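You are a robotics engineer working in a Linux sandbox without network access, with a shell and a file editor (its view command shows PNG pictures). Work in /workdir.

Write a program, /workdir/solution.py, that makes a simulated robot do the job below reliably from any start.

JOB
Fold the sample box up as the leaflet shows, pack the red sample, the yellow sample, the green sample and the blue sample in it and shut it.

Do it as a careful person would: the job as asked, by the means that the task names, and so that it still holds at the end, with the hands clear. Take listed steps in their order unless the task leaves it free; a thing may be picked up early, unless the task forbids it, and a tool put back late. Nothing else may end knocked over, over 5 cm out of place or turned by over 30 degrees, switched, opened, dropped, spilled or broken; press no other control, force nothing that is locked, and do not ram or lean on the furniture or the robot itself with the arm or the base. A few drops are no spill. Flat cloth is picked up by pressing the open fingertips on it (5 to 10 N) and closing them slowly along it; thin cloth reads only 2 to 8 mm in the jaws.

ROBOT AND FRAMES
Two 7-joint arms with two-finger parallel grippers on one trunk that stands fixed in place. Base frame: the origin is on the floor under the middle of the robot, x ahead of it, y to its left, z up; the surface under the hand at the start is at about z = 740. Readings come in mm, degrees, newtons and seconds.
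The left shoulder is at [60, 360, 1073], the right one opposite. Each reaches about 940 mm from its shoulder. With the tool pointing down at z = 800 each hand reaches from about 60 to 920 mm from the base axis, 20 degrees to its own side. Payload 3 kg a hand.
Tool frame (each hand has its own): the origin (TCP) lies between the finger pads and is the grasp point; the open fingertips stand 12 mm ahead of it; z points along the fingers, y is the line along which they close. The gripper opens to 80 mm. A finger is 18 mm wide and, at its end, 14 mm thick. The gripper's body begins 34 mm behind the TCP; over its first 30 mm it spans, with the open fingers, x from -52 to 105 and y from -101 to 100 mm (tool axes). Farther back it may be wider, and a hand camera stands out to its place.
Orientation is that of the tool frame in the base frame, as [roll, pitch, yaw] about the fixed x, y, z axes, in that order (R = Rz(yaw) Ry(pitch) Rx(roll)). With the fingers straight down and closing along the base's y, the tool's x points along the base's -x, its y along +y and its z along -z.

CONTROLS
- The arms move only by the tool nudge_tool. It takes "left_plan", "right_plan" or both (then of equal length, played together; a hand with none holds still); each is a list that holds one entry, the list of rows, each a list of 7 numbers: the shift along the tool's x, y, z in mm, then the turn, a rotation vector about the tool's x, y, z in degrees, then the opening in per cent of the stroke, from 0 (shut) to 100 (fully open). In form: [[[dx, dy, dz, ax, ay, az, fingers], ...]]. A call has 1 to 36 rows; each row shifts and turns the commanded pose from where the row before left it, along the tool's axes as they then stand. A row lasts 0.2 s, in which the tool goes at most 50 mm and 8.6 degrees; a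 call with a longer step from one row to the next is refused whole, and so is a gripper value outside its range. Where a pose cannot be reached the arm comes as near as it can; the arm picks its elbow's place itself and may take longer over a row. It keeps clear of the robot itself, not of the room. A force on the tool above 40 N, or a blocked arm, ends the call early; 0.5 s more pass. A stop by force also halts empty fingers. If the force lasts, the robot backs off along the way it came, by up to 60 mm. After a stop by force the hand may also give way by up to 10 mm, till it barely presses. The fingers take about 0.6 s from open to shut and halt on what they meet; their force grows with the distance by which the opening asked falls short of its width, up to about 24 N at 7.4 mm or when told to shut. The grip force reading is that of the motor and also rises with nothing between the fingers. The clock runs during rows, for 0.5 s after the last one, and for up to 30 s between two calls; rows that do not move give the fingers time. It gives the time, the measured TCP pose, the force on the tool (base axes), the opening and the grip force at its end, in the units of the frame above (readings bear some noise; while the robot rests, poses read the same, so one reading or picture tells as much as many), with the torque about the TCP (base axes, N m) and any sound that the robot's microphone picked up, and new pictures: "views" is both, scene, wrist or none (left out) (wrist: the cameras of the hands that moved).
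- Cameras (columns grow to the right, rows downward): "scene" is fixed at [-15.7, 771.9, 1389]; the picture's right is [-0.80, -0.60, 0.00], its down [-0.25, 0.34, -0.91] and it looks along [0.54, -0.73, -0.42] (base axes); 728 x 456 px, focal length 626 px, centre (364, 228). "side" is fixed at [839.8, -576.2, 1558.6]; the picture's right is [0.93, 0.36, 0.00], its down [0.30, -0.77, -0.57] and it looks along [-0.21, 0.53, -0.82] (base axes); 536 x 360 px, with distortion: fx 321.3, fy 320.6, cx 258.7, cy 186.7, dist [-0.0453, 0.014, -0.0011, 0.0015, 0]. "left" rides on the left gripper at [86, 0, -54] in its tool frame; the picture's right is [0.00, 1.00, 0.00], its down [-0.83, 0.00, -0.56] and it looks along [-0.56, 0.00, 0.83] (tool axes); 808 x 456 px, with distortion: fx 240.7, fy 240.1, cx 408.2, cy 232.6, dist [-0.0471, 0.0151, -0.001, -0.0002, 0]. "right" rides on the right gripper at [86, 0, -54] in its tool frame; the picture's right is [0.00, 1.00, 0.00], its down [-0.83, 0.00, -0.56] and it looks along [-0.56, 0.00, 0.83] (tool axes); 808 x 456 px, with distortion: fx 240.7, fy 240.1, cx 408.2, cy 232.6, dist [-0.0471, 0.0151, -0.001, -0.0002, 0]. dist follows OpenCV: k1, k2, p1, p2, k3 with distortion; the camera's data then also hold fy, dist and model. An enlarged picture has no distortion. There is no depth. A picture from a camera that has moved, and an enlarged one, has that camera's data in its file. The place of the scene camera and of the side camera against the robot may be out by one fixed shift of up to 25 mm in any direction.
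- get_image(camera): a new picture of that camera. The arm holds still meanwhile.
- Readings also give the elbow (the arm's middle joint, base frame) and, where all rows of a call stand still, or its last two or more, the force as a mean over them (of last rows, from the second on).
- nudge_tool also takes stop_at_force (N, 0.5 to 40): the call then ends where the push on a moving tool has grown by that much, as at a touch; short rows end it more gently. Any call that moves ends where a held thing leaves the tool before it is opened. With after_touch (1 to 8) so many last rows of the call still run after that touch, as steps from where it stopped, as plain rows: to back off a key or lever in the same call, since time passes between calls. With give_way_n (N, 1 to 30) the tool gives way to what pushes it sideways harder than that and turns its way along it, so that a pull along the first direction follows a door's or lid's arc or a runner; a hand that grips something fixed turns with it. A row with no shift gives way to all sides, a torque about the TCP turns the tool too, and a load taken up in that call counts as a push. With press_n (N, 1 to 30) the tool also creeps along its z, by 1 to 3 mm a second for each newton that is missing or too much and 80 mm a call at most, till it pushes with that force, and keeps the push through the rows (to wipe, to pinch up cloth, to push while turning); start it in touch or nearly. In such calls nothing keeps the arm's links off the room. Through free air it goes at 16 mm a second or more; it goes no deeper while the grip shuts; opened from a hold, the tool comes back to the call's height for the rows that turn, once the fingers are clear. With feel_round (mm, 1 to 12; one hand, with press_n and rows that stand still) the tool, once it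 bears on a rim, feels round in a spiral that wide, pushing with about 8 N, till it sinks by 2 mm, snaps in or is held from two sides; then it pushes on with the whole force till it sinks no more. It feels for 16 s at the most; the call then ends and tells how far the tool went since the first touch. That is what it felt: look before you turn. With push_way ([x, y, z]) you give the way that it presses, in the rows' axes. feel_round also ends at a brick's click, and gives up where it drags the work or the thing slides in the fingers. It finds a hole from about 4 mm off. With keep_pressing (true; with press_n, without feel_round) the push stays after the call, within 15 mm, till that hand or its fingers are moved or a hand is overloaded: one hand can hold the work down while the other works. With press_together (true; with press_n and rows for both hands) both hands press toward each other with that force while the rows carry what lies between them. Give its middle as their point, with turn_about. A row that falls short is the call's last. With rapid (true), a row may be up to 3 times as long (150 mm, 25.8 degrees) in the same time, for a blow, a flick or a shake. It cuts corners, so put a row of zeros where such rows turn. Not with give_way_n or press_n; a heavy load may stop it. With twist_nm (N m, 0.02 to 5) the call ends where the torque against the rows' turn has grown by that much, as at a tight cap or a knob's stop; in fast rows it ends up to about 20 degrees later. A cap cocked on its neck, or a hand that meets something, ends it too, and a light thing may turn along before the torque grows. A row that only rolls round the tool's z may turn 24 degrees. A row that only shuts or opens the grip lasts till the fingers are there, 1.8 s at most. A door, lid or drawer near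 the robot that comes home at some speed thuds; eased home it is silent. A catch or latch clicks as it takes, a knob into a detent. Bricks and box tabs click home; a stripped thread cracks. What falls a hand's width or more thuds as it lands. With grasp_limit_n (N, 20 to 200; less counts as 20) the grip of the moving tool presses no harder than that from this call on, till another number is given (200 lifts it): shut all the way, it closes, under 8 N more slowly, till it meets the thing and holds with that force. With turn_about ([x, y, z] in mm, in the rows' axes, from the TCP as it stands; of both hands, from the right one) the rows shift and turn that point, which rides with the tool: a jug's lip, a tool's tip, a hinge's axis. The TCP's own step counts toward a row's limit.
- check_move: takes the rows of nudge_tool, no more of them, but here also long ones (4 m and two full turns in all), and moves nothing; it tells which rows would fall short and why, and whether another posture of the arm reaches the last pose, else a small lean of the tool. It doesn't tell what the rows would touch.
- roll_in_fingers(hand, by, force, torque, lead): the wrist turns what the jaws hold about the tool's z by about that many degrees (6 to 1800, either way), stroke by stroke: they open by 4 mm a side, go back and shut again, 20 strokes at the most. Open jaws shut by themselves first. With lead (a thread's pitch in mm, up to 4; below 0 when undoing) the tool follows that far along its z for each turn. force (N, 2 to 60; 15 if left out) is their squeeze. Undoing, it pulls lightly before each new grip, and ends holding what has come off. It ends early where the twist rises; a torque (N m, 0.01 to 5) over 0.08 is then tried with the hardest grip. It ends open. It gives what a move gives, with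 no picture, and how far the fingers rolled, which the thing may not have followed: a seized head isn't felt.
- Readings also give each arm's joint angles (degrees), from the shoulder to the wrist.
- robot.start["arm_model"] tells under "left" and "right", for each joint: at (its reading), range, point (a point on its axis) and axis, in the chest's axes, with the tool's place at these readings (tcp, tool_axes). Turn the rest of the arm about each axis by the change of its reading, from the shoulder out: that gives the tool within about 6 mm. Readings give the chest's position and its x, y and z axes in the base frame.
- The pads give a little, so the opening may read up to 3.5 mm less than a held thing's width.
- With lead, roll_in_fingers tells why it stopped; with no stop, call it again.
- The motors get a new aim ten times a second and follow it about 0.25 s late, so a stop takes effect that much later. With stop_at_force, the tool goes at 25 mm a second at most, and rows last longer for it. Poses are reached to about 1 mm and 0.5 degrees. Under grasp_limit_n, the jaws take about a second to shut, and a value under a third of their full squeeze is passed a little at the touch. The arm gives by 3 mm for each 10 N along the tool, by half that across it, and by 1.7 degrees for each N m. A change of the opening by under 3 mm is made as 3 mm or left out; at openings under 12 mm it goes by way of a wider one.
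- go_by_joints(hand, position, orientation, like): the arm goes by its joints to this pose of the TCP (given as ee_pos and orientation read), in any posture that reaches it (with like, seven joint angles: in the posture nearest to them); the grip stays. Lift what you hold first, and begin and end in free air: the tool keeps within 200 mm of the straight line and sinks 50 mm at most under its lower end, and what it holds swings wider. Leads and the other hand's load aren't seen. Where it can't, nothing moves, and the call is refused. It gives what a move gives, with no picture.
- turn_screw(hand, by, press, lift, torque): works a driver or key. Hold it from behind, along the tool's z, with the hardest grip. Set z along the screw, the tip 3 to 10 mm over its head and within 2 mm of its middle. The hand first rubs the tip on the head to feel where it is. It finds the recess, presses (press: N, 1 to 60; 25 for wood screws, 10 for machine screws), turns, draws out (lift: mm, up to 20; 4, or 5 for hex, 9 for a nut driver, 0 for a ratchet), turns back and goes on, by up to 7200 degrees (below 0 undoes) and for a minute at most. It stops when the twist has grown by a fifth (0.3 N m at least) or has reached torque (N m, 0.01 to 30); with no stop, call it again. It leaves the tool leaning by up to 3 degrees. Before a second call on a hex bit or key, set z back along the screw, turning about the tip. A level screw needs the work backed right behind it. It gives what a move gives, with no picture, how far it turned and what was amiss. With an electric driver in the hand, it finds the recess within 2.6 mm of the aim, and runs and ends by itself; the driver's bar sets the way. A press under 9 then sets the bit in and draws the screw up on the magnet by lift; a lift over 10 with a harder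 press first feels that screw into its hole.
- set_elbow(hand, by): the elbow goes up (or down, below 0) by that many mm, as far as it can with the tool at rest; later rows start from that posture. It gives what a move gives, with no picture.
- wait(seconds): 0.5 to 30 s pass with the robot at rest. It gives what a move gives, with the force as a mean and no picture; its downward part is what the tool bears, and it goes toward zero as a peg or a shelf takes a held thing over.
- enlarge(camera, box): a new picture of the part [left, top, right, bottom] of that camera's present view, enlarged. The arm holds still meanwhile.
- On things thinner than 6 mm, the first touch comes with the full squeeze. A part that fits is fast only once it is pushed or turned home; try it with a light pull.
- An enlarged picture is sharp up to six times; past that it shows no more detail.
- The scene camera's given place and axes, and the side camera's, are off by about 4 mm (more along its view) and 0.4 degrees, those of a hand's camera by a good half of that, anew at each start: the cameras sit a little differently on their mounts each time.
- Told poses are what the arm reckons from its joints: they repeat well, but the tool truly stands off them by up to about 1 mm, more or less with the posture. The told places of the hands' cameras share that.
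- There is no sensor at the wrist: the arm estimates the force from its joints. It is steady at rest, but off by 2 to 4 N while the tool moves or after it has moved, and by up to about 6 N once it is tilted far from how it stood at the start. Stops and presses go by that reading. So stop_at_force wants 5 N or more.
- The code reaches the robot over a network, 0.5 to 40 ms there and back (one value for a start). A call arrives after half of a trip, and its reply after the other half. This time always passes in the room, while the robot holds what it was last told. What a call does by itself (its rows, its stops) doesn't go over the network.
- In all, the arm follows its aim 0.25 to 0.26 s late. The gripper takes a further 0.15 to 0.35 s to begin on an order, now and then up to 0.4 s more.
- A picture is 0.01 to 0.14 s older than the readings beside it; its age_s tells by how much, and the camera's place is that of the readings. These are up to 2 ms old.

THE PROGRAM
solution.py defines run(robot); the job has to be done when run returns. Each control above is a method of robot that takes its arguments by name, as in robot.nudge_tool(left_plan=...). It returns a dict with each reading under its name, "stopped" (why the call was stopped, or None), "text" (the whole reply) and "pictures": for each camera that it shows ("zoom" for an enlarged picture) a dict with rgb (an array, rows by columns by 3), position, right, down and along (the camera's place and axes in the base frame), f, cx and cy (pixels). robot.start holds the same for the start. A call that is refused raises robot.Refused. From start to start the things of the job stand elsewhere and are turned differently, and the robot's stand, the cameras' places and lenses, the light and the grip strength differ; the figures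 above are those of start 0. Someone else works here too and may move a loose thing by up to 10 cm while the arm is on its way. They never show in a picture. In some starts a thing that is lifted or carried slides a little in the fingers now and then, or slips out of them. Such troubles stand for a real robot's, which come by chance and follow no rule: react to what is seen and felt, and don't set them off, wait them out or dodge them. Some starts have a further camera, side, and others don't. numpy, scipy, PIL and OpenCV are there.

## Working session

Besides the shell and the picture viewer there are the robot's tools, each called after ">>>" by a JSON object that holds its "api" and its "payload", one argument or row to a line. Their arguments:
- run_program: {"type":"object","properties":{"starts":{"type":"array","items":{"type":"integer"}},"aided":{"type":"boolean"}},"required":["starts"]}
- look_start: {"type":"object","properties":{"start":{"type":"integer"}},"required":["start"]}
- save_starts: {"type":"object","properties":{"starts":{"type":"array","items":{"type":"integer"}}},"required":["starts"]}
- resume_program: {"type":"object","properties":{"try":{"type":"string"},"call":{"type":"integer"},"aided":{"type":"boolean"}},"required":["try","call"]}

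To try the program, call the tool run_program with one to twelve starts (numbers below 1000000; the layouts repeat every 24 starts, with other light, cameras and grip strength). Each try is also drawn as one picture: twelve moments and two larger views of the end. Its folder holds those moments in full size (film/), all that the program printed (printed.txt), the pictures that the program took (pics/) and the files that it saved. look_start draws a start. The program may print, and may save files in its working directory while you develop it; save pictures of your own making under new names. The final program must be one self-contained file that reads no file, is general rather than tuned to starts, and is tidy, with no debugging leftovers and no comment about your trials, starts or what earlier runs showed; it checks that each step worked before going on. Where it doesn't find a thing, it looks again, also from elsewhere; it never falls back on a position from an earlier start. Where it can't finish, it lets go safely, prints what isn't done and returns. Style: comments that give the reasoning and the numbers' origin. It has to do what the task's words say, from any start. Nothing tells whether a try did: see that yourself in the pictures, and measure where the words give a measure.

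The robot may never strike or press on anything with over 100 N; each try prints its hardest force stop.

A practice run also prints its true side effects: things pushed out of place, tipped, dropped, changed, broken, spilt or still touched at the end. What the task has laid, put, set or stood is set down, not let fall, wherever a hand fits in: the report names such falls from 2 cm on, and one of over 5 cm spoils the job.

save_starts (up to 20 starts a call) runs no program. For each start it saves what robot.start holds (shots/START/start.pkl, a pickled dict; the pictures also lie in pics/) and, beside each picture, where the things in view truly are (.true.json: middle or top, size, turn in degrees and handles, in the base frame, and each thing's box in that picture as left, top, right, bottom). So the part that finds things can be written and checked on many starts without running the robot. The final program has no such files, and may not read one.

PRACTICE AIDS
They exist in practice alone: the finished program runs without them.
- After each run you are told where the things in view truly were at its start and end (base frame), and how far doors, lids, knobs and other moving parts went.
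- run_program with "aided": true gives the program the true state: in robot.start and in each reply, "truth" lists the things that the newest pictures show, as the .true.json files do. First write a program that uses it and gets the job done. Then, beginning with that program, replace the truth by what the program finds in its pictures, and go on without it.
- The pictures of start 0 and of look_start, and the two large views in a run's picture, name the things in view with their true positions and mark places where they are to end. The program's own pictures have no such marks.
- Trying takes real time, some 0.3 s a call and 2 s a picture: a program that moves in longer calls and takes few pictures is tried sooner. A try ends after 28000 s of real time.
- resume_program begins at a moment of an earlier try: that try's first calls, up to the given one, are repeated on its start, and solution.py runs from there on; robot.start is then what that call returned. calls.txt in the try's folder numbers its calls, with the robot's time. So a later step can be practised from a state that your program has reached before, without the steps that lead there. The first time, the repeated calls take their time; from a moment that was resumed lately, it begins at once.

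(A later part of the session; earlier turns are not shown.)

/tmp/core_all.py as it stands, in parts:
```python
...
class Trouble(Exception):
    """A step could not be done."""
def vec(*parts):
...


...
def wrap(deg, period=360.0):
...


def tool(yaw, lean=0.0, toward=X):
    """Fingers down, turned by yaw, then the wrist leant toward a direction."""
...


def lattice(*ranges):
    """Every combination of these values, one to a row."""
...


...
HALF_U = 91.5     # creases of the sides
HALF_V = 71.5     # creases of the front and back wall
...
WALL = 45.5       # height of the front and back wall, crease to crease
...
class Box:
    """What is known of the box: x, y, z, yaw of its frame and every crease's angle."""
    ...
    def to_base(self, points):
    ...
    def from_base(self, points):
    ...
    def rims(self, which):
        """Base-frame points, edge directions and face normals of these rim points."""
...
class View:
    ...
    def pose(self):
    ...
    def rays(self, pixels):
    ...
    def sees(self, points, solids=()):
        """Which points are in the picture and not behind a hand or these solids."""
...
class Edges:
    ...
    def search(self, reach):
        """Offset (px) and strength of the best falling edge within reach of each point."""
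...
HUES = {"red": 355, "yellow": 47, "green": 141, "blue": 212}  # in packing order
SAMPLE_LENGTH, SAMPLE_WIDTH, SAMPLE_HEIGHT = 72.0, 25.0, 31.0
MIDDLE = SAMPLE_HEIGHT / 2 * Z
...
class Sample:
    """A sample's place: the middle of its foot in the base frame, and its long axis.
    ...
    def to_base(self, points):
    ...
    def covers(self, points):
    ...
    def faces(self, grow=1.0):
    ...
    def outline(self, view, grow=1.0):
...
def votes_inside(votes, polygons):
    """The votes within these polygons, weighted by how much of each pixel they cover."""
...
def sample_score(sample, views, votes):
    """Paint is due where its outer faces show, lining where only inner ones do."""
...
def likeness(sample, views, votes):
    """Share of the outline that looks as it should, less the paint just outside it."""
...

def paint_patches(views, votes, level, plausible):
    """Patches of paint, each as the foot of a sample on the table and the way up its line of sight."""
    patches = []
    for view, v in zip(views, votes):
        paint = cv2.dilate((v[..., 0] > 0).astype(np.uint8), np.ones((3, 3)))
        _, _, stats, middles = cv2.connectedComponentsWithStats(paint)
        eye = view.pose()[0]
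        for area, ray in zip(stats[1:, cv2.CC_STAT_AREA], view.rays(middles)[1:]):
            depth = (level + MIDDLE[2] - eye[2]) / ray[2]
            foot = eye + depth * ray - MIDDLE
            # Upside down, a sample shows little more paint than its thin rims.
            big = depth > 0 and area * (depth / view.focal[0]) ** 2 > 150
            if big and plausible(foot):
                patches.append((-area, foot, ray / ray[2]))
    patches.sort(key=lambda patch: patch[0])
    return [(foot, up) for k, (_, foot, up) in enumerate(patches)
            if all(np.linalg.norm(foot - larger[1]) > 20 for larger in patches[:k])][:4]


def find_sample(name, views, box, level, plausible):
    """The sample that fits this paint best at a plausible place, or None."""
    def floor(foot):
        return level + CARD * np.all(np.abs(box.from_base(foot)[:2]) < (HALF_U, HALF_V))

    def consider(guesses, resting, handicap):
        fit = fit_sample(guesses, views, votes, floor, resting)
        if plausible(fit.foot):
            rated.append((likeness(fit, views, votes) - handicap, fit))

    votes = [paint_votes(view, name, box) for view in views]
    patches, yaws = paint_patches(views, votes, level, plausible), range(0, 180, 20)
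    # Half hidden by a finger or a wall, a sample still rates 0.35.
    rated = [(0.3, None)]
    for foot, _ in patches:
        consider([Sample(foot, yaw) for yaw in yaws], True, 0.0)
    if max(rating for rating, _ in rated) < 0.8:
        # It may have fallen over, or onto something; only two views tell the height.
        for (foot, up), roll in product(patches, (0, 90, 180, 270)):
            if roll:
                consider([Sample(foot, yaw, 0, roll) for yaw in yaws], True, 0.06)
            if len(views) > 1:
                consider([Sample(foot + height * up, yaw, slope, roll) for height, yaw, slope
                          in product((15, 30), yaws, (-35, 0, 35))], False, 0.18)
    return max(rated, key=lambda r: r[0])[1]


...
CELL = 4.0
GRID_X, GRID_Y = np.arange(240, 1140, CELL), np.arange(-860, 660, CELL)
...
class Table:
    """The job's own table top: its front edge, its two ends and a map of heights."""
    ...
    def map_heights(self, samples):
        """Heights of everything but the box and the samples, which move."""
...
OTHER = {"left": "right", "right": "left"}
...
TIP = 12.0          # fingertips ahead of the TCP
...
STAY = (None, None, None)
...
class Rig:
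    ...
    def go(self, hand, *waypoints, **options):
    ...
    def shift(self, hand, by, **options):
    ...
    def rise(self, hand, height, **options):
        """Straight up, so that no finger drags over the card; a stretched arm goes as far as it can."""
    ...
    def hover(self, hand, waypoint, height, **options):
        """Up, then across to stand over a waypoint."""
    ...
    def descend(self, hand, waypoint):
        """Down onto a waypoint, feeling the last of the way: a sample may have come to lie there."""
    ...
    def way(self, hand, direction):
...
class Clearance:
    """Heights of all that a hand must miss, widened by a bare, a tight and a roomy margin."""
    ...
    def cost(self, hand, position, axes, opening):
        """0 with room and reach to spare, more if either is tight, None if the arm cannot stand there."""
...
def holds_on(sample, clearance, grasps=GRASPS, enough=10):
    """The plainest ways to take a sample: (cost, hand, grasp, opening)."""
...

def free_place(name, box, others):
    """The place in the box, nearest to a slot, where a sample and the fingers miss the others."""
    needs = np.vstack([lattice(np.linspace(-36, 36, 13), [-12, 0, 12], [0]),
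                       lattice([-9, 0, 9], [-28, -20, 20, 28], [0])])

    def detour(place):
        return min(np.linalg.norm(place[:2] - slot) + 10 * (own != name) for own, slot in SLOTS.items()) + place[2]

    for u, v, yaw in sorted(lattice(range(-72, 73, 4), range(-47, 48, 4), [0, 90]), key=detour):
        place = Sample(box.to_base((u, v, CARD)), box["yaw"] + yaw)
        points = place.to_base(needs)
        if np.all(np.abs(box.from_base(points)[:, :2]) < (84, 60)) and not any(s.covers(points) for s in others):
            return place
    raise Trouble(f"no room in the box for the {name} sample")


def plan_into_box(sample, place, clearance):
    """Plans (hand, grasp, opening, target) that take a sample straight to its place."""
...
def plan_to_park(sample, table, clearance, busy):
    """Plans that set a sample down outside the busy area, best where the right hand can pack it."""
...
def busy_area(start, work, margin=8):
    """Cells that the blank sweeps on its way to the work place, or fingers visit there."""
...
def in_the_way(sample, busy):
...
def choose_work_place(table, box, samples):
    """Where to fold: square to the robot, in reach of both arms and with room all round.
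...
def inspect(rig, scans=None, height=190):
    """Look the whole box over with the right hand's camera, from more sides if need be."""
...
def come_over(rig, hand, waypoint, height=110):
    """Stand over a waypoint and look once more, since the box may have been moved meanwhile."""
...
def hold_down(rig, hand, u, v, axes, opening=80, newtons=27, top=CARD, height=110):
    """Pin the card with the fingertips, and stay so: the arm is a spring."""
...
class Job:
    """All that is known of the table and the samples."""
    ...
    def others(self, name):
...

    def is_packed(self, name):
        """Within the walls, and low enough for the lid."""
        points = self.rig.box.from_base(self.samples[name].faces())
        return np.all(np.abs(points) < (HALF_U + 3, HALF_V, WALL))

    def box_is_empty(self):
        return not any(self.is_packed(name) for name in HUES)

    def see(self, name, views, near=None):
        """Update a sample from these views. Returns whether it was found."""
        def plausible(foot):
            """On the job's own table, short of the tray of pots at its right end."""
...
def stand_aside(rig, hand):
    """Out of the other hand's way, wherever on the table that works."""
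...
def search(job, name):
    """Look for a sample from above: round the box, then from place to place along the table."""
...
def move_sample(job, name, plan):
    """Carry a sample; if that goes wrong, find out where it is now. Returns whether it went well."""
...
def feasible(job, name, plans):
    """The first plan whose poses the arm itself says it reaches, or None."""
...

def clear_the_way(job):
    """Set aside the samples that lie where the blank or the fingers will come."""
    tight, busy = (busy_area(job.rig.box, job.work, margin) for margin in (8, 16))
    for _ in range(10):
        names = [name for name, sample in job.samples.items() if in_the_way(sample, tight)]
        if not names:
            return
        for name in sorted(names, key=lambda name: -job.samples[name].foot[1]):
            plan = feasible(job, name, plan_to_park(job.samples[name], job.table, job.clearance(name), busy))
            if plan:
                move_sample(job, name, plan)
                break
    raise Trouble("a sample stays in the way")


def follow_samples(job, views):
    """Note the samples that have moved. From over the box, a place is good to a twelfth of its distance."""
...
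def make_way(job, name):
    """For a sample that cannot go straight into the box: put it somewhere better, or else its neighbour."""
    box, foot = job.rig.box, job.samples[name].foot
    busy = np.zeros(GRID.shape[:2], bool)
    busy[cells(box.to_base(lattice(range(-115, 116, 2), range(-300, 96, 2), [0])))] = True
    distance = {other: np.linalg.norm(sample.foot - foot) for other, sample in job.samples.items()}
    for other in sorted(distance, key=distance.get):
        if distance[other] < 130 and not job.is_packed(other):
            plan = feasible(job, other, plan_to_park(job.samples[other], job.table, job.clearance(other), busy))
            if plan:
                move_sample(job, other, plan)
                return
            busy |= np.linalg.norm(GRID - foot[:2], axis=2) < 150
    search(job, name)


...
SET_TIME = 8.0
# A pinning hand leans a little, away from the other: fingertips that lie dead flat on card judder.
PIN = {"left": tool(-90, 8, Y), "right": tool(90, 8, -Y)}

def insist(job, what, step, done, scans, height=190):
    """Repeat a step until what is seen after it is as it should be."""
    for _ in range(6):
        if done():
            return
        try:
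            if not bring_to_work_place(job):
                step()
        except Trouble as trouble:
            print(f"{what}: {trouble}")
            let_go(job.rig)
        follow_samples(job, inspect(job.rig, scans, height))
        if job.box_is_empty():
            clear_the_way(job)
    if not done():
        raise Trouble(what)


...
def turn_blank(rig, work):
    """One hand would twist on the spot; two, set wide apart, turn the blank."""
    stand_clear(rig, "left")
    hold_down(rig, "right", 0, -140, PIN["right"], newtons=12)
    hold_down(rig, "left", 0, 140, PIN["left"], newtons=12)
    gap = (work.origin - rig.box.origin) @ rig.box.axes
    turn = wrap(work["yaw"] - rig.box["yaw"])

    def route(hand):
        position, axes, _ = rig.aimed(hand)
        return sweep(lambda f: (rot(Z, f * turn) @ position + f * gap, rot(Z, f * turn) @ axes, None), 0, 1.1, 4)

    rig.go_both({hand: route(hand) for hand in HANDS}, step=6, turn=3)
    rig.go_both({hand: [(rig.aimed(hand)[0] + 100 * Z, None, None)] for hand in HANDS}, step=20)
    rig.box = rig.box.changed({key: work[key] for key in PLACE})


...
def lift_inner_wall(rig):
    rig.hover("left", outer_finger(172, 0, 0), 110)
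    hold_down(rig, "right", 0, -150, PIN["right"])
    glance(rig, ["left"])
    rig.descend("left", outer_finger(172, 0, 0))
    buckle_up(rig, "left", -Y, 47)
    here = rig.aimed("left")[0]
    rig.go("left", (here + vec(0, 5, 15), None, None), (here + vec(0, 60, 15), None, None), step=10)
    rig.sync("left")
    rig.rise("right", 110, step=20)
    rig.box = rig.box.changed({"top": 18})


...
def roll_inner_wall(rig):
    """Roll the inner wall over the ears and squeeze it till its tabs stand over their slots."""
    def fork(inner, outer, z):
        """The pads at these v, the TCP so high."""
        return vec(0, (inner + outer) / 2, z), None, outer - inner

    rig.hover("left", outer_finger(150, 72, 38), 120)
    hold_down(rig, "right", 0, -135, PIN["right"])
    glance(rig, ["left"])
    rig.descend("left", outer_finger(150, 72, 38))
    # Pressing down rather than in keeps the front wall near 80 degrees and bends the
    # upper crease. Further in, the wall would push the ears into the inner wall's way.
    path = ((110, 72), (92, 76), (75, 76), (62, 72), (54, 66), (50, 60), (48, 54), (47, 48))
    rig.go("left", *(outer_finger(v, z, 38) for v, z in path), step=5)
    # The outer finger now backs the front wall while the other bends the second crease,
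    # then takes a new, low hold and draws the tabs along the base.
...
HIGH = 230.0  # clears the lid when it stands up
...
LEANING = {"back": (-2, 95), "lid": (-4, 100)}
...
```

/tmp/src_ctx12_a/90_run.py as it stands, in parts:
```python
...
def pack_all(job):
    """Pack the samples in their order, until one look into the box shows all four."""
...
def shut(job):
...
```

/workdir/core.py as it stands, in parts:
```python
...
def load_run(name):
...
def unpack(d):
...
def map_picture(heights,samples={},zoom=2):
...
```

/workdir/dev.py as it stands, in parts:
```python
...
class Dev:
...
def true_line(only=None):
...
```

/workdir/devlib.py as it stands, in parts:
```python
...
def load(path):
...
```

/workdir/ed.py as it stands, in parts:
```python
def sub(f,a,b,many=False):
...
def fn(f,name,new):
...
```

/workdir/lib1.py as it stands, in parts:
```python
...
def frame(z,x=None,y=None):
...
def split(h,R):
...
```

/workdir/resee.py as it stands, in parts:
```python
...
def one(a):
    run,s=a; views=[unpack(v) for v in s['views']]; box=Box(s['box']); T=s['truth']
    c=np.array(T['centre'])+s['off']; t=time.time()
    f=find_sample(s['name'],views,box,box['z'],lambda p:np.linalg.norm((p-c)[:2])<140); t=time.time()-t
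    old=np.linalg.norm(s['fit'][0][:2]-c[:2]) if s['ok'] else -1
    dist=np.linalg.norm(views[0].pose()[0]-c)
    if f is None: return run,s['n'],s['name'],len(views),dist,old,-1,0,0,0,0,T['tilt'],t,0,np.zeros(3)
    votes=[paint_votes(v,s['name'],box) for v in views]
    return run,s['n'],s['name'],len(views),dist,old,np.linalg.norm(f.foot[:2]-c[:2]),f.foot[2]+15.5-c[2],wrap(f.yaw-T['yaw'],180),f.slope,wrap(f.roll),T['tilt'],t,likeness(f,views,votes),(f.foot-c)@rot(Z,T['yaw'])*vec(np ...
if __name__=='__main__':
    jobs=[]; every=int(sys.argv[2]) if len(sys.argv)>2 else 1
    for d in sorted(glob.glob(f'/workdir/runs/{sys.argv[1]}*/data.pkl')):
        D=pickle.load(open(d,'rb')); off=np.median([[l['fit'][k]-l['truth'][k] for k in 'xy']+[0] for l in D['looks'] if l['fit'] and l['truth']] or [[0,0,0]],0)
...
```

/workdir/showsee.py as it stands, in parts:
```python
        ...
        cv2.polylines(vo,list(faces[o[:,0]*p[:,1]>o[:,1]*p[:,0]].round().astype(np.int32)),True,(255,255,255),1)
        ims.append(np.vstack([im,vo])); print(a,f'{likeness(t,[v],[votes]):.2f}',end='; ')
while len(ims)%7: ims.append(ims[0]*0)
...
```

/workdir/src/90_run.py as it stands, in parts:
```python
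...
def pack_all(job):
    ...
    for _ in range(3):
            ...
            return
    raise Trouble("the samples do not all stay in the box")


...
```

```bash
cd /workdir; python3 showsee.py 081_start10:297:yellow 081_start10:297:yellow:f 081_start10:652:yellow  081_start10:652:yellow:f 081_start10:735:yellow 081_start10:735:yellow:f; python3 - <<'E'
from core import *
D=load_run('081_start10')
for s in D['extra']['sees']:
    if s['name']=='yellow' and s['n']>620:
        b=Box(s['box']); T=s['truth']; print(s['n'],len(s['views']),s['ok'],b.from_base(s['fit'][0]),round(s['fit'][1]),'true',b.from_base(T['centre']),T['yaw'],T['tilt'],T['n'])
E
```

```text
081_start10:297:yellow 0.21; 081_start10:297:yellow 0.59; 081_start10:297:yellow:f 0.00; 081_start10:297:yellow:f 0.61; 081_start10:652:yellow 0.83; 081_start10:652:yellow 0.78; 081_start10:652:yellow:f 0.93; 081_start10:652:yellow:f 0.82; 081_start10:735:yellow 0.79; 081_start10:735:yellow 0.76; 081_start10:735:yellow:f 0.93; 081_start10:735:yellow:f 0.81; 626 2 True [183.11 161.61   0.  ] 149 true [186.11 161.77  15.5 ] 150.0 0 626
636 2 True [185.94 159.46   0.  ] 150 true [186.11 161.77  15.5 ] 150.0 0 636
646 1 True [51.1  40.98  3.  ] 171 true [52.09 38.87 18.5 ] 169.0 0 646
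652 2 True [49.96 41.18  3.  ] 168 true [51.96 39.41 18.5 ] 169.0 0 652
701 2 True [50.45 41.39  3.  ] 168 true [52.17 39.2  18.5 ] 169.0 0 701
729 2 True [49.87 41.53  3.  ] 169 true [52.26 39.31 18.5 ] 169.0 0 729
735 2 True [50.19 41.74  3.  ] 168 true [52.21 39.4  18.5 ] 169.0 0 735
759 2 True [50.02 44.99  3.  ] 168 true [52.8  43.64 18.5 ] 168.0 0 759
783 2 True [50.59 41.21  3.  ] 168 true [53.87 39.84 18.5 ] 169.0 0 783
807 2 True [50.4  42.21  3.  ] 168 true [53.26 41.93 18.5 ] 168.0 0 807
832 2 True [51.05 43.16  3.  ] 170 true [54.32 40.74 18.5 ] 168.0 0 832
856 2 True [51.87 41.94  3.  ] 168 true [54.18 40.37 18.5 ] 168.0 0 856
880 2 True [51.55 43.41  3.  ] 167 true [53.96 42.1  18.5 ] 168.0 0 880
```

View /tmp/a.png

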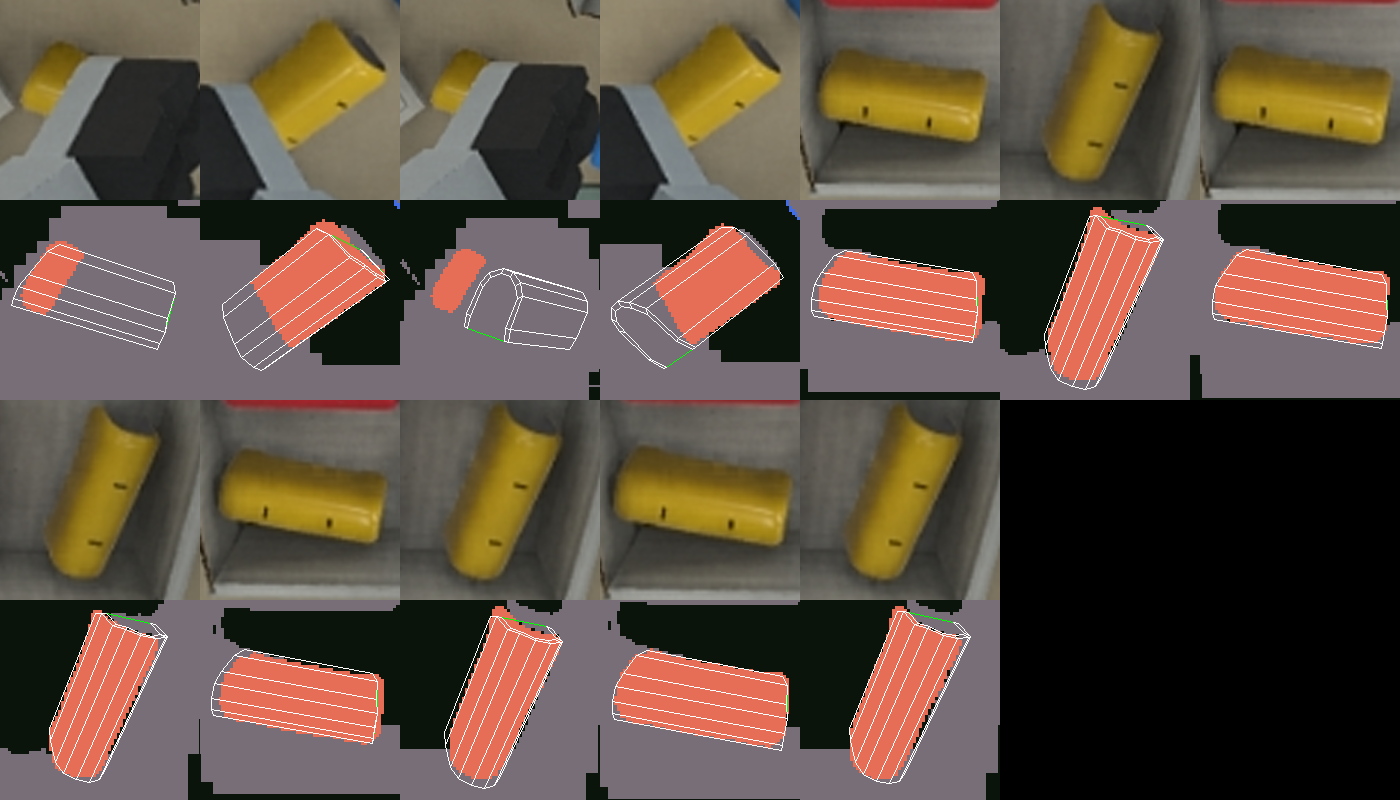

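```bash
cd /workdir; cat src/55*; cat reach.py; grep -v '^$' runs/081_start35/printed.txt | cut -c1-200; grep -v '^$' runs/073_start11/printed.txt | head -12| cut -c1-200
```

```text
# ---------------------------------------------------------------------------
# The table: where it is bare, and how high the things on it may stand
# ---------------------------------------------------------------------------

CELL = 4.0
GRID_X, GRID_Y = np.arange(240, 1140, CELL), np.arange(-860, 660, CELL)
GRID = np.stack(np.meshgrid(GRID_X, GRID_Y, indexing="ij"), -1)


def cells(points):
    """Index of the grid cell under each point."""
    index = np.round((np.asarray(points)[..., :2] - GRID[0, 0]) / CELL).astype(int)
    return np.clip(index[..., 0], 0, len(GRID_X) - 1), np.clip(index[..., 1], 0, len(GRID_Y) - 1)


def disc(radius):
    reach = np.arange(-int(radius / CELL), int(radius / CELL) + 1) * CELL
    return (np.hypot(*np.meshgrid(reach, reach)) <= radius + 0.5).astype(np.uint8)


class Table:
    """The job's own table top: its front edge, its two ends and a map of heights."""

    def __init__(self, views, box):
        self.views, self.level = views, box["z"]
        self.ground = np.dstack([GRID, np.full(GRID.shape[:2], self.level)])
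        self.seen = [v.sees(self.ground.reshape(-1, 3)).reshape(GRID.shape[:2]) for v in views]
        self.colours = [lookup(cv2.GaussianBlur(v.colour, (0, 0), 1.0), v.project(self.ground)) for v in views]
        flat = box.from_base(self.ground.reshape(-1, 3)) * vec(1, 1, 0)
        blank = in_blank(flat).reshape(GRID.shape[:2])
        self.blank = ndimage.binary_dilation(blank, disc(12))
        # What lies round the blank is mostly table, which gives the table's colour.
        self.own = self.like(ndimage.binary_dilation(blank, disc(28)) & ~self.blank)
        middle = np.abs(GRID_Y - box["y"]) < 300
        first = GRID_X[self.own.argmax(0)][middle & self.own.any(0)]
        self.edge = np.percentile(first, 30)
        # Across the table, the top runs on for as long as a fifth of a 200 mm band is bare.
        band = (GRID_X > self.edge + 40) & (GRID_X < self.edge + 240)
        runs = ndimage.label((self.own | self.blank)[band].mean(0) > 0.2)[0]
        along = GRID_Y[runs == runs[cells(box.origin)[1]]]
        self.right_end, self.left_end = along[0], along[-1]
        self.heights = None

    def like(self, patch):
        """Cells that some view shows in this patch's tint; shade changes only the brightness."""
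        tints = [np.log((c[..., [0, 2]] + 0.01) / (c[..., [1]] + 0.01)) for c in self.colours]
        known = [t[patch & seen] for t, seen in zip(tints, self.seen)]
        if not sum(len(k) for k in known):
            return np.zeros_like(patch)
        tint = np.median(np.concatenate(known), 0)
        return np.any([ndimage.binary_opening(seen & (np.linalg.norm(t - tint, axis=2) < 0.055)
                                              & (c[..., 1] > 0.35), np.ones((2, 2)))
                       for t, c, seen in zip(tints, self.colours, self.seen)], 0)

    def holds(self, point, margin=0.0):
        return point[0] > self.edge + margin and self.right_end + margin < point[1] < self.left_end - margin

    def map_heights(self, samples):
        """Heights of everything but the box and the samples, which move."""
        x, y = GRID[..., 0], GRID[..., 1]
        beyond = self.like((y > self.left_end + 12) & (y < self.left_end + 28)
                           & (x > self.edge) & (x < self.edge + 300))
        bare = self.own | self.blank | (beyond & (y > self.left_end)) | (np.abs(y - self.left_end - 2) < 12)
        bare |= (x < self.edge + 10) & (y < self.left_end)  # in front of the table there is only floor
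        for view, seen in zip(self.views, self.seen):
            hidden = np.zeros(view.pale.shape, np.uint8)
            for sample in samples:
                cv2.fillConvexPoly(hidden, np.round(sample.outline(view, 1.3)).astype(np.int32), 1)
            bare |= seen & (lookup(hidden, view.project(self.ground)) > 0) & (y < self.left_end + 20)
        taken = ndimage.binary_opening(~bare, np.ones((3, 3)))
        # The samples' shadows leave specks.
        specks = ndimage.label(taken)[0]
        beside = np.any([np.linalg.norm(GRID - sample.foot[:2], axis=2) < 70 for sample in samples], 0)
        for label in np.unique(specks[beside & taken]):
            if np.sum(specks == label) * CELL ** 2 < 1200:
                taken[specks == label] = False
        # Tools and trays get 120 mm. Whatever hides the table for more than 160 mm is
        # taken for a leaflet: it leans back by 36 degrees and overhangs its stand.
        slope = np.zeros(taken.shape)
        for j in range(len(GRID_Y)):
            for run, in ndimage.find_objects(ndimage.label(taken[:, j] & (GRID_X > self.edge + 60))[0]):
                if (run.stop - run.start) * CELL > 160 and GRID_Y[j] > self.right_end:
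                    behind = GRID_X[run.start:] - GRID_X[run.start]
                    slope[run.start:, j] = np.minimum(15 + 1.4 * behind, 290)
                    break
        fringe = ndimage.grey_dilation(slope, size=(1, 5))  # a leaflet's ragged side
        self.heights = np.where(slope > 0, slope, taken * np.where(fringe > 0, fringe, 120))
"""offline: for each run given, remap the table and list the plainest grasp of every sample where it first lay"""
import sys,glob,zlib; from core import *
for d in sorted(sum((glob.glob(f'/workdir/runs/{a}*') for a in sys.argv[1:]),[])):
    run=d.split('/')[-1]; D=load_run(run); E=D['extra'].get('table')
    if not E: continue
    box=Box(E['box']); t=Table([unpack(v) for v in E['views']],box); S={k:Sample(*v) for k,v in E['samples'].items()}; t.map_heights(S.values())
    work=choose_work_place(t,box,S.values()); out=[]
    for k,s in S.items():
        w=holds_on(s,Clearance(t,work,[o for n,o in S.items() if n!=k])); alone=''
        if not w: w=holds_on(s,Clearance(t,work,[])); alone='*'
        if not w or w[0][0]>8 or alone: out.append(f"{k}{alone}({s.foot[0]:.0f},{s.foot[1]:.0f}) n{len(w)} "+' '.join(f'{c:.0f}{h[0]}/{g.askew},{g.aside}' for c,h,g,o in w[:3]))
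    print(run,*out)
>> #0 survey t=0 real=0
   edge552 ends -480 196
Stopped at: a sample stays in the way. Not done: finding the things, folding the tray, folding the lid, packing the samples, shutting the lid.
END 30  |699,-31,0 y-14 t0 real=104
>> #0 survey t=0 real=0
   edge552 ends -484 232
   left cost1 askew0 open50 (681,184)->(817,147,330)
   off [ 2.  -2.  14.6] -1 tilt 0  |699,-31,1 y-15 t0
>> #47 drag_blank t=79 real=76
#63 look2 ok 689/689 0s d(1.3,0.2,-0.8) 
>> #63 turn_blank t=112 real=108
#85 look2 ok 692/692 0s d(1.3,0.6,-0.6) 
>> #85 turn_blank t=147 real=147
  #100 TXT ['stopped in row 2 (right hand): the force on the tool passed its limit at 198 N (the readings are from after the stop); the commanded pose is now the measured one']
turning the blank: stopped in row 2 (right hand): the force on the tool passed its limit at 198 N (the readings are from after the stop); the commanded pose is now the measured one
#108 look2 ok 659/659 0s d(1.6,0.7,0.2) 
```

```bash
cd /workdir; cat > /tmp/s3.py <<'E'
import sys; sys.path.insert(0,'/workdir')
from core import *
ims=[]
for run in sys.argv[1:]:
    D=load_run(run); E=D['extra']['table']; box=Box(E['box']); t=Table([unpack(v) for v in E['views']],box); S={k:Sample(*v) for k,v in E['samples'].items()}; t.map_heights(S.values())
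    print(run,t.edge,t.right_end,t.left_end,{k:s.foot[:2].round() for k,s in S.items()})
    w=choose_work_place(t,box,S.values()); busy=busy_area(box,w,16)
    for k,s in S.items():
        if in_the_way(s,busy_area(box,w,8)):
            c=Clearance(t,box,[o for n,o in S.items() if n!=k]); print(k,'ways',len(holds_on(s,c)),'plans',len(plan_to_park(s,t,c,busy)))
    im=map_picture(t.heights,S,1.5 and 2); ims.append(im[:, 60:620])
    band=(GRID_X>t.edge+40)&(GRID_X<t.edge+240); fr=(t.own|t.blank)[band].mean(0); print(' '.join(f'{y:.0f}:{f:.2f}' for y,f in zip(GRID_Y,fr) if 150<y<260))
    v=t.views[1]; ims.append(cv2.resize(v.rgb[...,::-1],(799,450)))
cv2.imwrite('/tmp/a.png',np.vstack([np.hstack(ims[i:i+2]) for i in range(0,len(ims),2)]))
E
python3 /tmp/s3.py 081_start35 073_start11
```

```text
081_start35 552.0 -480.0 196.0 {'red': array([602., 187.]), 'yellow': array([685., 185.]), 'green': array([916., 159.]), 'blue': array([764., 210.])}
yellow ways 10 plans 0
152:0.94 156:0.92 160:0.78 164:0.67 168:0.59 172:0.59 176:0.57 180:0.57 184:0.47 188:0.43 192:0.41 196:0.27 200:0.16 204:0.24 208:0.24 212:0.22 216:0.20 220:0.29 224:0.39 228:0.63 232:0.63 236:0.27 240:0.00 244:0.00 248:0.00 252:0.00 256:0.00
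073_start11 552.0 -484.0 232.0 {'red': array([600., 187.]), 'yellow': array([681., 184.]), 'green': array([918., 158.]), 'blue': array([765., 209.])}
yellow ways 10 plans 65
152:0.98 156:0.94 160:0.84 164:0.73 168:0.73 172:0.69 176:0.65 180:0.63 184:0.63 188:0.61 192:0.39 196:0.27 200:0.29 204:0.27 208:0.27 212:0.29 216:0.31 220:0.29 224:0.37 228:0.57 232:0.57 236:0.00 240:0.00 244:0.00 248:0.00 252:0.00 256:0.00
```

View /tmp/a.png

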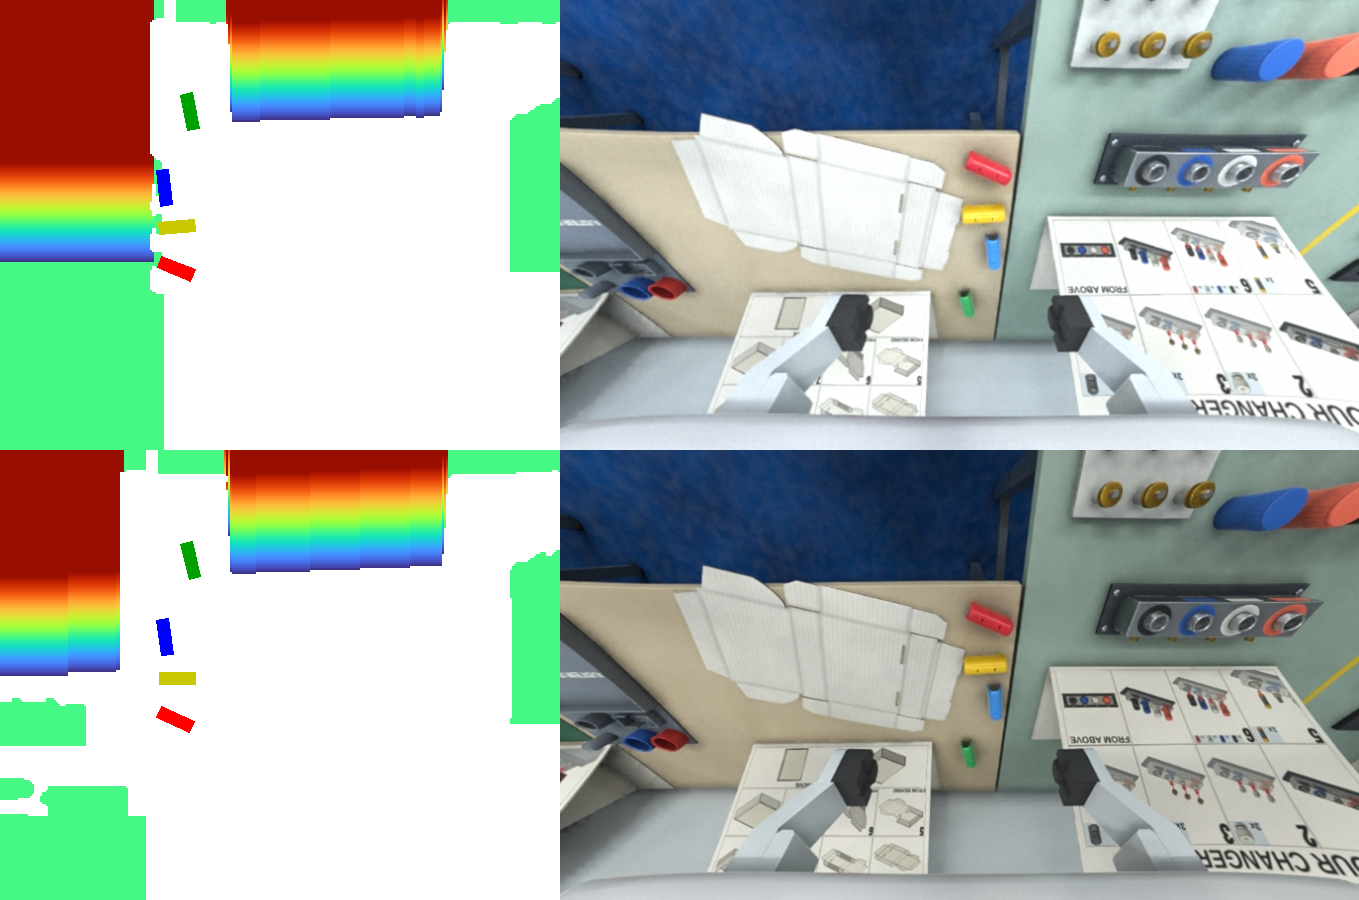

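```bash
cd /workdir; cat ed.py; python3 - <<'E'
from ed import *
sub('55','''        # Across the table, the top runs on for as long as a fifth of a 200 mm band is bare.
        band = (GRID_X > self.edge + 40) & (GRID_X < self.edge + 240)
        runs = ndimage.label((self.own | self.blank)[band].mean(0) > 0.2)[0]
''','''        # Across the table, the top runs on for as long as a fifth of a 200 mm band is bare,
        # but for gaps of a sample's length.
        band = (GRID_X > self.edge + 40) & (GRID_X < self.edge + 240)
        bare = (self.own | self.blank)[band].mean(0) > 0.2
        runs = ndimage.label(ndimage.binary_closing(bare, np.ones(int(SAMPLE_LENGTH / CELL))))[0]
''')
fn('50','likeness','''def likeness(sample, views, votes, showing):
    """Share of the outline that looks as it should, less the paint just outside it.

    A view counts if it shows such paint at all, or if it should show this sample.
    """
    area = spilt = 0.0
    for view, v, shows in zip(views, votes, showing):
        inner, outer = (votes_inside(v, [sample.outline(view, grow)])[..., 0] for grow in (1.0, 1.35))
        if shows or inner.max() > 0 or view.sees([sample.foot + MIDDLE])[0]:
            area += cv2.contourArea(sample.outline(view))
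            spilt += outer[outer > 0].sum() - inner[inner > 0].sum()
    return (sample_score(sample, views, votes) - 2 * spilt) / area if area else 0.0
''')
fn('50','paint_patches','''def paint_patches(view, votes, level, plausible):
    """Patches of paint: their size, the foot of a sample there, and the way up its line of sight."""
    paint = cv2.dilate((votes[..., 0] > 0).astype(np.uint8), np.ones((3, 3)))
    _, _, stats, middles = cv2.connectedComponentsWithStats(paint)
    eye, patches = view.pose()[0], []
    for area, ray in zip(stats[1:, cv2.CC_STAT_AREA], view.rays(middles)[1:]):
        depth = (level + MIDDLE[2] - eye[2]) / ray[2]
        foot = eye + depth * ray - MIDDLE
        # Upside down, a sample shows little more paint than its thin rims.
        big = depth > 0 and area * (depth / view.focal[0]) ** 2 > 150
        if big and plausible(foot):
            patches.append((area, foot, ray / ray[2]))
    return patches


def largest(patches):
    """The feet and ways up of the four largest patches that lie apart."""
    patches = sorted(patches, key=lambda patch: -patch[0])
    return [(foot, up) for k, (_, foot, up) in enumerate(patches)
            if all(np.linalg.norm(foot - larger[1]) > 20 for larger in patches[:k])][:4]
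''')
sub('50','likeness(fit, views, votes) - handicap','likeness(fit, views, votes, shown) - handicap')
sub('50','''    patches, yaws = paint_patches(views, votes, level, plausible), range(0, 180, 20)
''','''    shown = [paint_patches(view, v, level, plausible) for view, v in zip(views, votes)]
    patches, yaws = largest(sum(shown, [])), range(0, 180, 20)
''')
# pins
sub('75','''# A pinning hand leans a little, away from the other: fingertips that lie dead flat on card judder.
''','''# A pinning hand leans a little away from the other, which keeps the wrists apart. The lid
# is never pinned: it may overhang the table's edge, and can then kick back hard.
''')
sub('75','hold_down(rig, "right", 0, -140, PIN["right"], newtons=12)','hold_down(rig, "right", 0, -105, PIN["right"], newtons=12)')
sub('75','hold_down(rig, "right", 0, -150, PIN["right"])','hold_down(rig, "right", 0, -100, PIN["right"])')
sub('75','hold_down(rig, "right", 0, -135, PIN["right"])','hold_down(rig, "right", 0, -108, tool(90, 12, -Y))')
sub('75','''        if job.box_is_empty():
            clear_the_way(job)
''','''        if job.box_is_empty() and clear_the_way(job):
            inspect(job.rig, scans, height)
''')
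fn('72','clear_the_way','''def clear_the_way(job):
    """Set aside the samples that lie where the blank or the fingers will come. Returns whether any did."""
    tight, busy = (busy_area(job.rig.box, job.work, margin) for margin in (8, 16))
    for tries in range(10):
        names = [name for name, sample in job.samples.items() if in_the_way(sample, tight)]
        if not names:
            return tries > 0
        for name in sorted(names, key=lambda name: -job.samples[name].foot[1]):
            plan = feasible(job, name, plan_to_park(job.samples[name], job.table, job.clearance(name), busy))
            if plan:
                move_sample(job, name, plan)
                break
    raise Trouble("a sample stays in the way")
''')
sub('72','''    def is_packed(self, name):
        """Within the walls, and low enough for the lid."""
        points = self.rig.box.from_base(self.samples[name].faces())
        return np.all(np.abs(points) < (HALF_U + 3, HALF_V, WALL))

    def box_is_empty(self):
        return not any(self.is_packed(name) for name in HUES)
''','''    def corners(self, name):
        """A sample's corners in the box frame."""
        return self.rig.box.from_base(self.samples[name].faces().reshape(-1, 3))

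    def is_inside(self, name):
        """Within the walls, and low enough for the lid."""
        return np.all(np.abs(self.corners(name)) < (HALF_U + 3, HALF_V, WALL))

    def is_packed(self, name):
        return self.is_inside(name) and not overstep(self.corners(name)).any()

    def box_is_empty(self):
        return not any(self.is_inside(name) for name in HUES)
''')
sub('72','if distance[other] < 130 and not job.is_packed(other):','if distance[other] < 130 and not job.is_inside(other):')
fn('72','pack','''def draw_in(job, name):
    """Drag a sample that lies too near a wall for the jaws away from it, by the fingertips on its back."""
    rig, corners, clearance = job.rig, job.corners(name), job.clearance(name)
    inward = -np.sign(overstep(corners))
    top = vec(*corners.mean(0)[:2], corners[:, 2].max() + TIP) + 3 * inward
    ways = [(clearance.cost(hand, rig.box.to_base(top), rig.box.axes @ tool(yaw), 0), hand, yaw)
            for hand in HANDS for yaw in range(0, 360, 90)]
    _, hand, yaw = min((way for way in ways if way[0] is not None), default=(0, "right", 90))
    stand_aside(rig, OTHER[hand])
    come_over(rig, hand, (top, tool(yaw), 0), HIGH)
    try:
        rig.descend(hand, (top + Z, tool(yaw), 0))
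        rig.go(hand, STAY, hold=6, press_n=6, keep_pressing=True)
        rig.shift(hand, 8 * inward - overstep(corners), step=2, press_n=6)
    except Trouble as trouble:
        print(f"drawing the {name} sample off the wall: {trouble}")
    rig.rise(hand, 110, step=12)


def pack(job, name):
    """Put a sample into the box. One that falls in is taken again and set down, if the fingers get at it."""
    rig, settled = job.rig, True
    for _ in range(10):
        if settled and job.is_packed(name):
            return
        place = free_place(name, rig.box, job.others(name))
        plan = feasible(job, name, plan_into_box(job.samples[name], place, job.clearance(name)))
        if plan:
            settled = move_sample(job, name, plan)
        elif job.is_packed(name):
            return
        elif job.is_inside(name):
            draw_in(job, name)
        else:
            make_way(job, name)
            continue
        follow_samples(job, inspect(rig, LEANING, HIGH))
    if not job.is_inside(name):
        raise Trouble(f"packing the {name} sample")
''')
sub('65','''def free_place(name, box, others):''','''def overstep(points):
    """How far these points of the box frame reach into the way of the wings (u) and the flap (v).

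    The wings' ends come in to u = 82, the flap's to v = 56.
    """
    beyond = points - np.clip(points, (-81, -np.inf, -np.inf), (81, 54, np.inf))
    return beyond.max(0) + beyond.min(0)


def free_place(name, box, others):''')
sub('65','lattice(range(-72, 73, 4), range(-47, 48, 4), [0, 90])','lattice(range(-64, 65, 4), range(-47, 38, 4), [0, 90])')
sub('65','''        if np.all(np.abs(box.from_base(points)[:, :2]) < (84, 60)) and not any(s.covers(points) for s in others):
            return place
''','''        inside = np.all(np.abs(box.from_base(points)[:, :2]) < (84, 60))
        if inside and not overstep(box.from_base(place.faces(1.05)).reshape(-1, 3)).any():
            if not any(other.covers(points) for other in others):
                return place
''')
sub('90','''            return
    raise Trouble("the samples do not all stay in the box")''','''            return
    if not all(job.is_inside(name) for name in HUES):
        raise Trouble("the samples do not all stay in the box")''')
E
sed -i 's/likeness(t,\[v\],\[votes\])/likeness(t,[v],[votes],[0])/' showsee.py; sed -i 's/likeness(f,views,votes)/likeness(f,views,votes,[0]*len(views))/' resee.py
cat > /tmp/s4.py <<'E'
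import sys,glob,re; sys.path.insert(0,'/workdir')
from core import *
for d in sorted(glob.glob('/workdir/runs/0[78]*/data.pkl')):
    run=d.split('/')[-2]; E=pickle.load(open(d,'rb'))['extra'].get('table')
    if not E: continue
    t=Table([unpack(v) for v in E['views']],Box(E['box'])); m=re.search(r'edge(\d+) ends (\S+) (\S+)',open(d.replace('data.pkl','printed.txt')).read())
    if m and (abs(t.right_end-float(m.group(2)))>4 or abs(t.left_end-float(m.group(3)))>4): print(run,m.groups(),t.edge,t.right_end,t.left_end)
E
python3 /tmp/s4.py; timeout 400 python3 resee.py 081_start10 1 30
```

```text
def sub(f,a,b,many=False):
    f='/workdir/src/'+[x for x in __import__('os').listdir('/workdir/src') if x.startswith(f)][0] if f[:2].isdigit() else f
    s=open(f).read(); assert s.count(a)>=1,(f,a); assert many or s.count(a)==1,(f,a,s.count(a)); open(f,'w').write(s.replace(a,b))
def fn(f,name,new):
    import re,os
    f='/workdir/src/'+[x for x in os.listdir('/workdir/src') if x.startswith(f)][0]
    s=open(f).read(); m=re.search(r'^( *)def '+name+r'\(',s,re.M); ind=m.group(1)
    e=re.search(r'\n\n+(?=^ {0,%d}\S)'%len(ind),s[m.end():],re.M); end=m.end()+e.start() if e else len(s.rstrip('\n'))
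    open(f,'w').write(s[:m.start()]+new.strip('\n')+s[end:])
081_start35 ('552', '-480', '196') 552.0 -480.0 236.0
0 200 14 old none 0 [1.33 2.01 2.69] new none 0 [1.33 2.01 2.69] posture wrong 0 along [-0.28  0.31  2.  ] across [-1.14 -0.    0.93] time [0.37 3.26] like [0.74 0.84 0.91]
200 400 44 old none 1 [1.33 3.26 3.79] new none 1 [1.33 3.26 3.79] posture wrong 0 along [-0.77  0.4   1.23] across [-3.11 -0.83  0.98] time [1.44 4.05] like [0.37 0.59 0.91]
400 900 90 old none 0 [ 2.8   4.   52.39] new none 0 [2.68 3.5  4.02] posture wrong 0 along [-1.73  1.43  3.17] across [-1.85 -1.34  2.22] time [0.53 3.95] like [0.42 0.81 0.89]
0 run n name views dist old new dz dyaw slope roll tilt t like
```

```bash
cd /workdir
timeout 500 python3 resee.py 078 1 14; cat /tmp/e3.py /tmp/e4.py; grep -n 'overstep' src/*
```

```text
0 200 16 old none 0 [ 2.03  5.52 10.04] new none 0 [ 2.03  5.52 10.04] posture wrong 3 along [-3.69  0.29  1.82] across [-0.03  0.51  2.58] time [0.45 2.92] like [0.72 0.83 0.9 ]
200 400 29 old none 0 [ 0.68  1.87 10.49] new none 0 [ 0.68  1.87 10.49] posture wrong 2 along [-0.94  0.17  0.73] across [-0.05  0.49  1.26] time [0.48 3.71] like [0.41 0.81 0.9 ]
400 900 9 old none 0 [1.79 2.36 2.92] new none 0 [1.79 2.36 2.92] posture wrong 0 along [-0.04  1.15  1.99] across [-1.82 -1.39 -1.02] time [1.47 1.65] like [0.55 0.56 0.58]
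5 run n name views dist old new dz dyaw slope roll tilt t like
078_start4 675 green 1 203 10 10 -16 1 0 0 5 0 0.78
078_start4 748 green 1 161 10 10 -30 1 0 0 0 0 0.57
078_start4 754 green 2 280 3 3 -2 0 -3 -32 0 2 0.69
078_start4 762 green 2 151 7 7 -8 1 12 8 0 3 0.83
078_start4 770 green 2 131 4 4 2 1 12 0 0 2 0.68
def experiment(robot):
    job=Job(robot); rig=job.rig
    pack_all(job); shut(job)
def truth_of(job):
    b=job.rig.box
    for n in HUES:
        T=Dev.T.get(n+' sample'); s=job.samples[n]
        print('      ',n,'true',b.from_base(T['centre']).round(),T['yaw'],'tilt',T['tilt'],'| seen',b.from_base(s.foot+MIDDLE).round(),round(s.yaw),round(s.slope),round(wrap(s.roll)),'packed',job.is_packed(n))
def experiment(robot):
    global bring
    job=Job(robot); rig=job.rig
    for h in HANDS: rig.aim[h]=(*rig.told(h),min(80,rig.width(h)))
    rig.rise('left',110,step=12); rig.grip('left',80)
    real=bring
    for name,(u,v,z,yaw) in DROPS:
        print('=== drop',name,u,v,z,yaw,'at',Dev.n)
        def dropping(rig,hand,pose,clearance):
            position,axes,_=rig.local(*pose)
            rig.rise(hand,max(z,85),step=10); rig.hover(hand,(vec(u,v,z),rot(Z,yaw)@axes,None),max(z,85),step=25); rig.go(hand,(vec(u,v,z),None,None),step=10)
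            rig.grip(hand,60); rig.wait(1); rig.rise(hand,z+40); rig.grip(hand,0)
            raise Slipped('test')
        bring=dropping
        try:
            place=free_place(name,rig.box,job.others(name))
            s=job.samples[name]; ways=[(abs(lean_and_yaw('left',g.held(s)[1])[1]+88),g) for g in GRASPS if g.cost==0]
            plan=('left',min(ways,key=lambda w:w[0])[1],34,place)
            if not plan: print('no plan to take it'); bring=real; continue
            move_sample(job,name,plan); bring=real
            truth_of(job)
            pack(job,name)
            views=inspect(rig,LEANING,HIGH)
            for n in HUES: job.see(n,views)
        except Trouble as e: print('TROUBLE',e)
        bring=real
        print('   after:'); truth_of(job)
DROPS=[('green',(-20,150,85,30)),('green',(-30,66,85,0)),('green',(40,0,80,60)),('green',(-30,62,85,90)),('green',(0,-110,130,20))]
src/65_plan.py:157:def overstep(points):
src/65_plan.py:178:        if inside and not overstep(box.from_base(place.faces(1.05)).reshape(-1, 3)).any():
src/72_pack.py:30:        return self.is_inside(name) and not overstep(self.corners(name)).any()
src/72_pack.py:216:    inward = -np.sign(overstep(corners))
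src/72_pack.py:226:        rig.shift(hand, 8 * inward - overstep(corners), step=2, press_n=6)
```

```bash
cd /workdir; cat > /tmp/e7.py <<'E'
def truth_of(job):
    b=job.rig.box
    for n in HUES:
        T=Dev.T.get(n+' sample'); s=job.samples[n]
        print('      ',n,'true',b.from_base(T['centre']).round(),T['yaw'],'tilt',T['tilt'],'| seen',b.from_base(s.foot+MIDDLE).round(),round(s.yaw),round(s.slope),round(wrap(s.roll)),'packed',job.is_packed(n),overstep(job.corners(n)).round())
    print('      box',true_line(['BW']))
_di=draw_in
def draw_in(job,name):
    print('  draw_in',name,'at',Dev.n,overstep(job.corners(name)).round()); Dev.trace=['BW']
    _di(job,name); Dev.trace=False
    T=Dev.T.get(name+' sample'); print('   ->',job.rig.box.from_base(T['centre']).round(),T['yaw'],T['tilt'])
def resee(job):
    views=inspect(job.rig,LEANING,HIGH)
    for n in HUES: job.see(n,views)
    truth_of(job)
def experiment(robot):
    job=Job(robot); rig=job.rig
    resee(job); pack_all(job); truth_of(job)
    for name,to in (('blue',51),):
        print('=== push',name,Dev.n)
        u,v,_=rig.box.from_base(job.samples[name].foot)
        rig.hover('right',(vec(u,v-22,25),tool(90),0),HIGH); rig.descend('right',(vec(u,v-22,25),tool(90),0))
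        rig.go('right',(vec(u,to-21,25),None,None),step=3); rig.shift('right',-3*Y); rig.rise('right',110)
        resee(job); pack_all(job); truth_of(job)
    shut(job)
E
./build.py --exp /tmp/e7.py --resume 081_start10 735
```

```text
resume at 735 shut_lid
2440 lines
```

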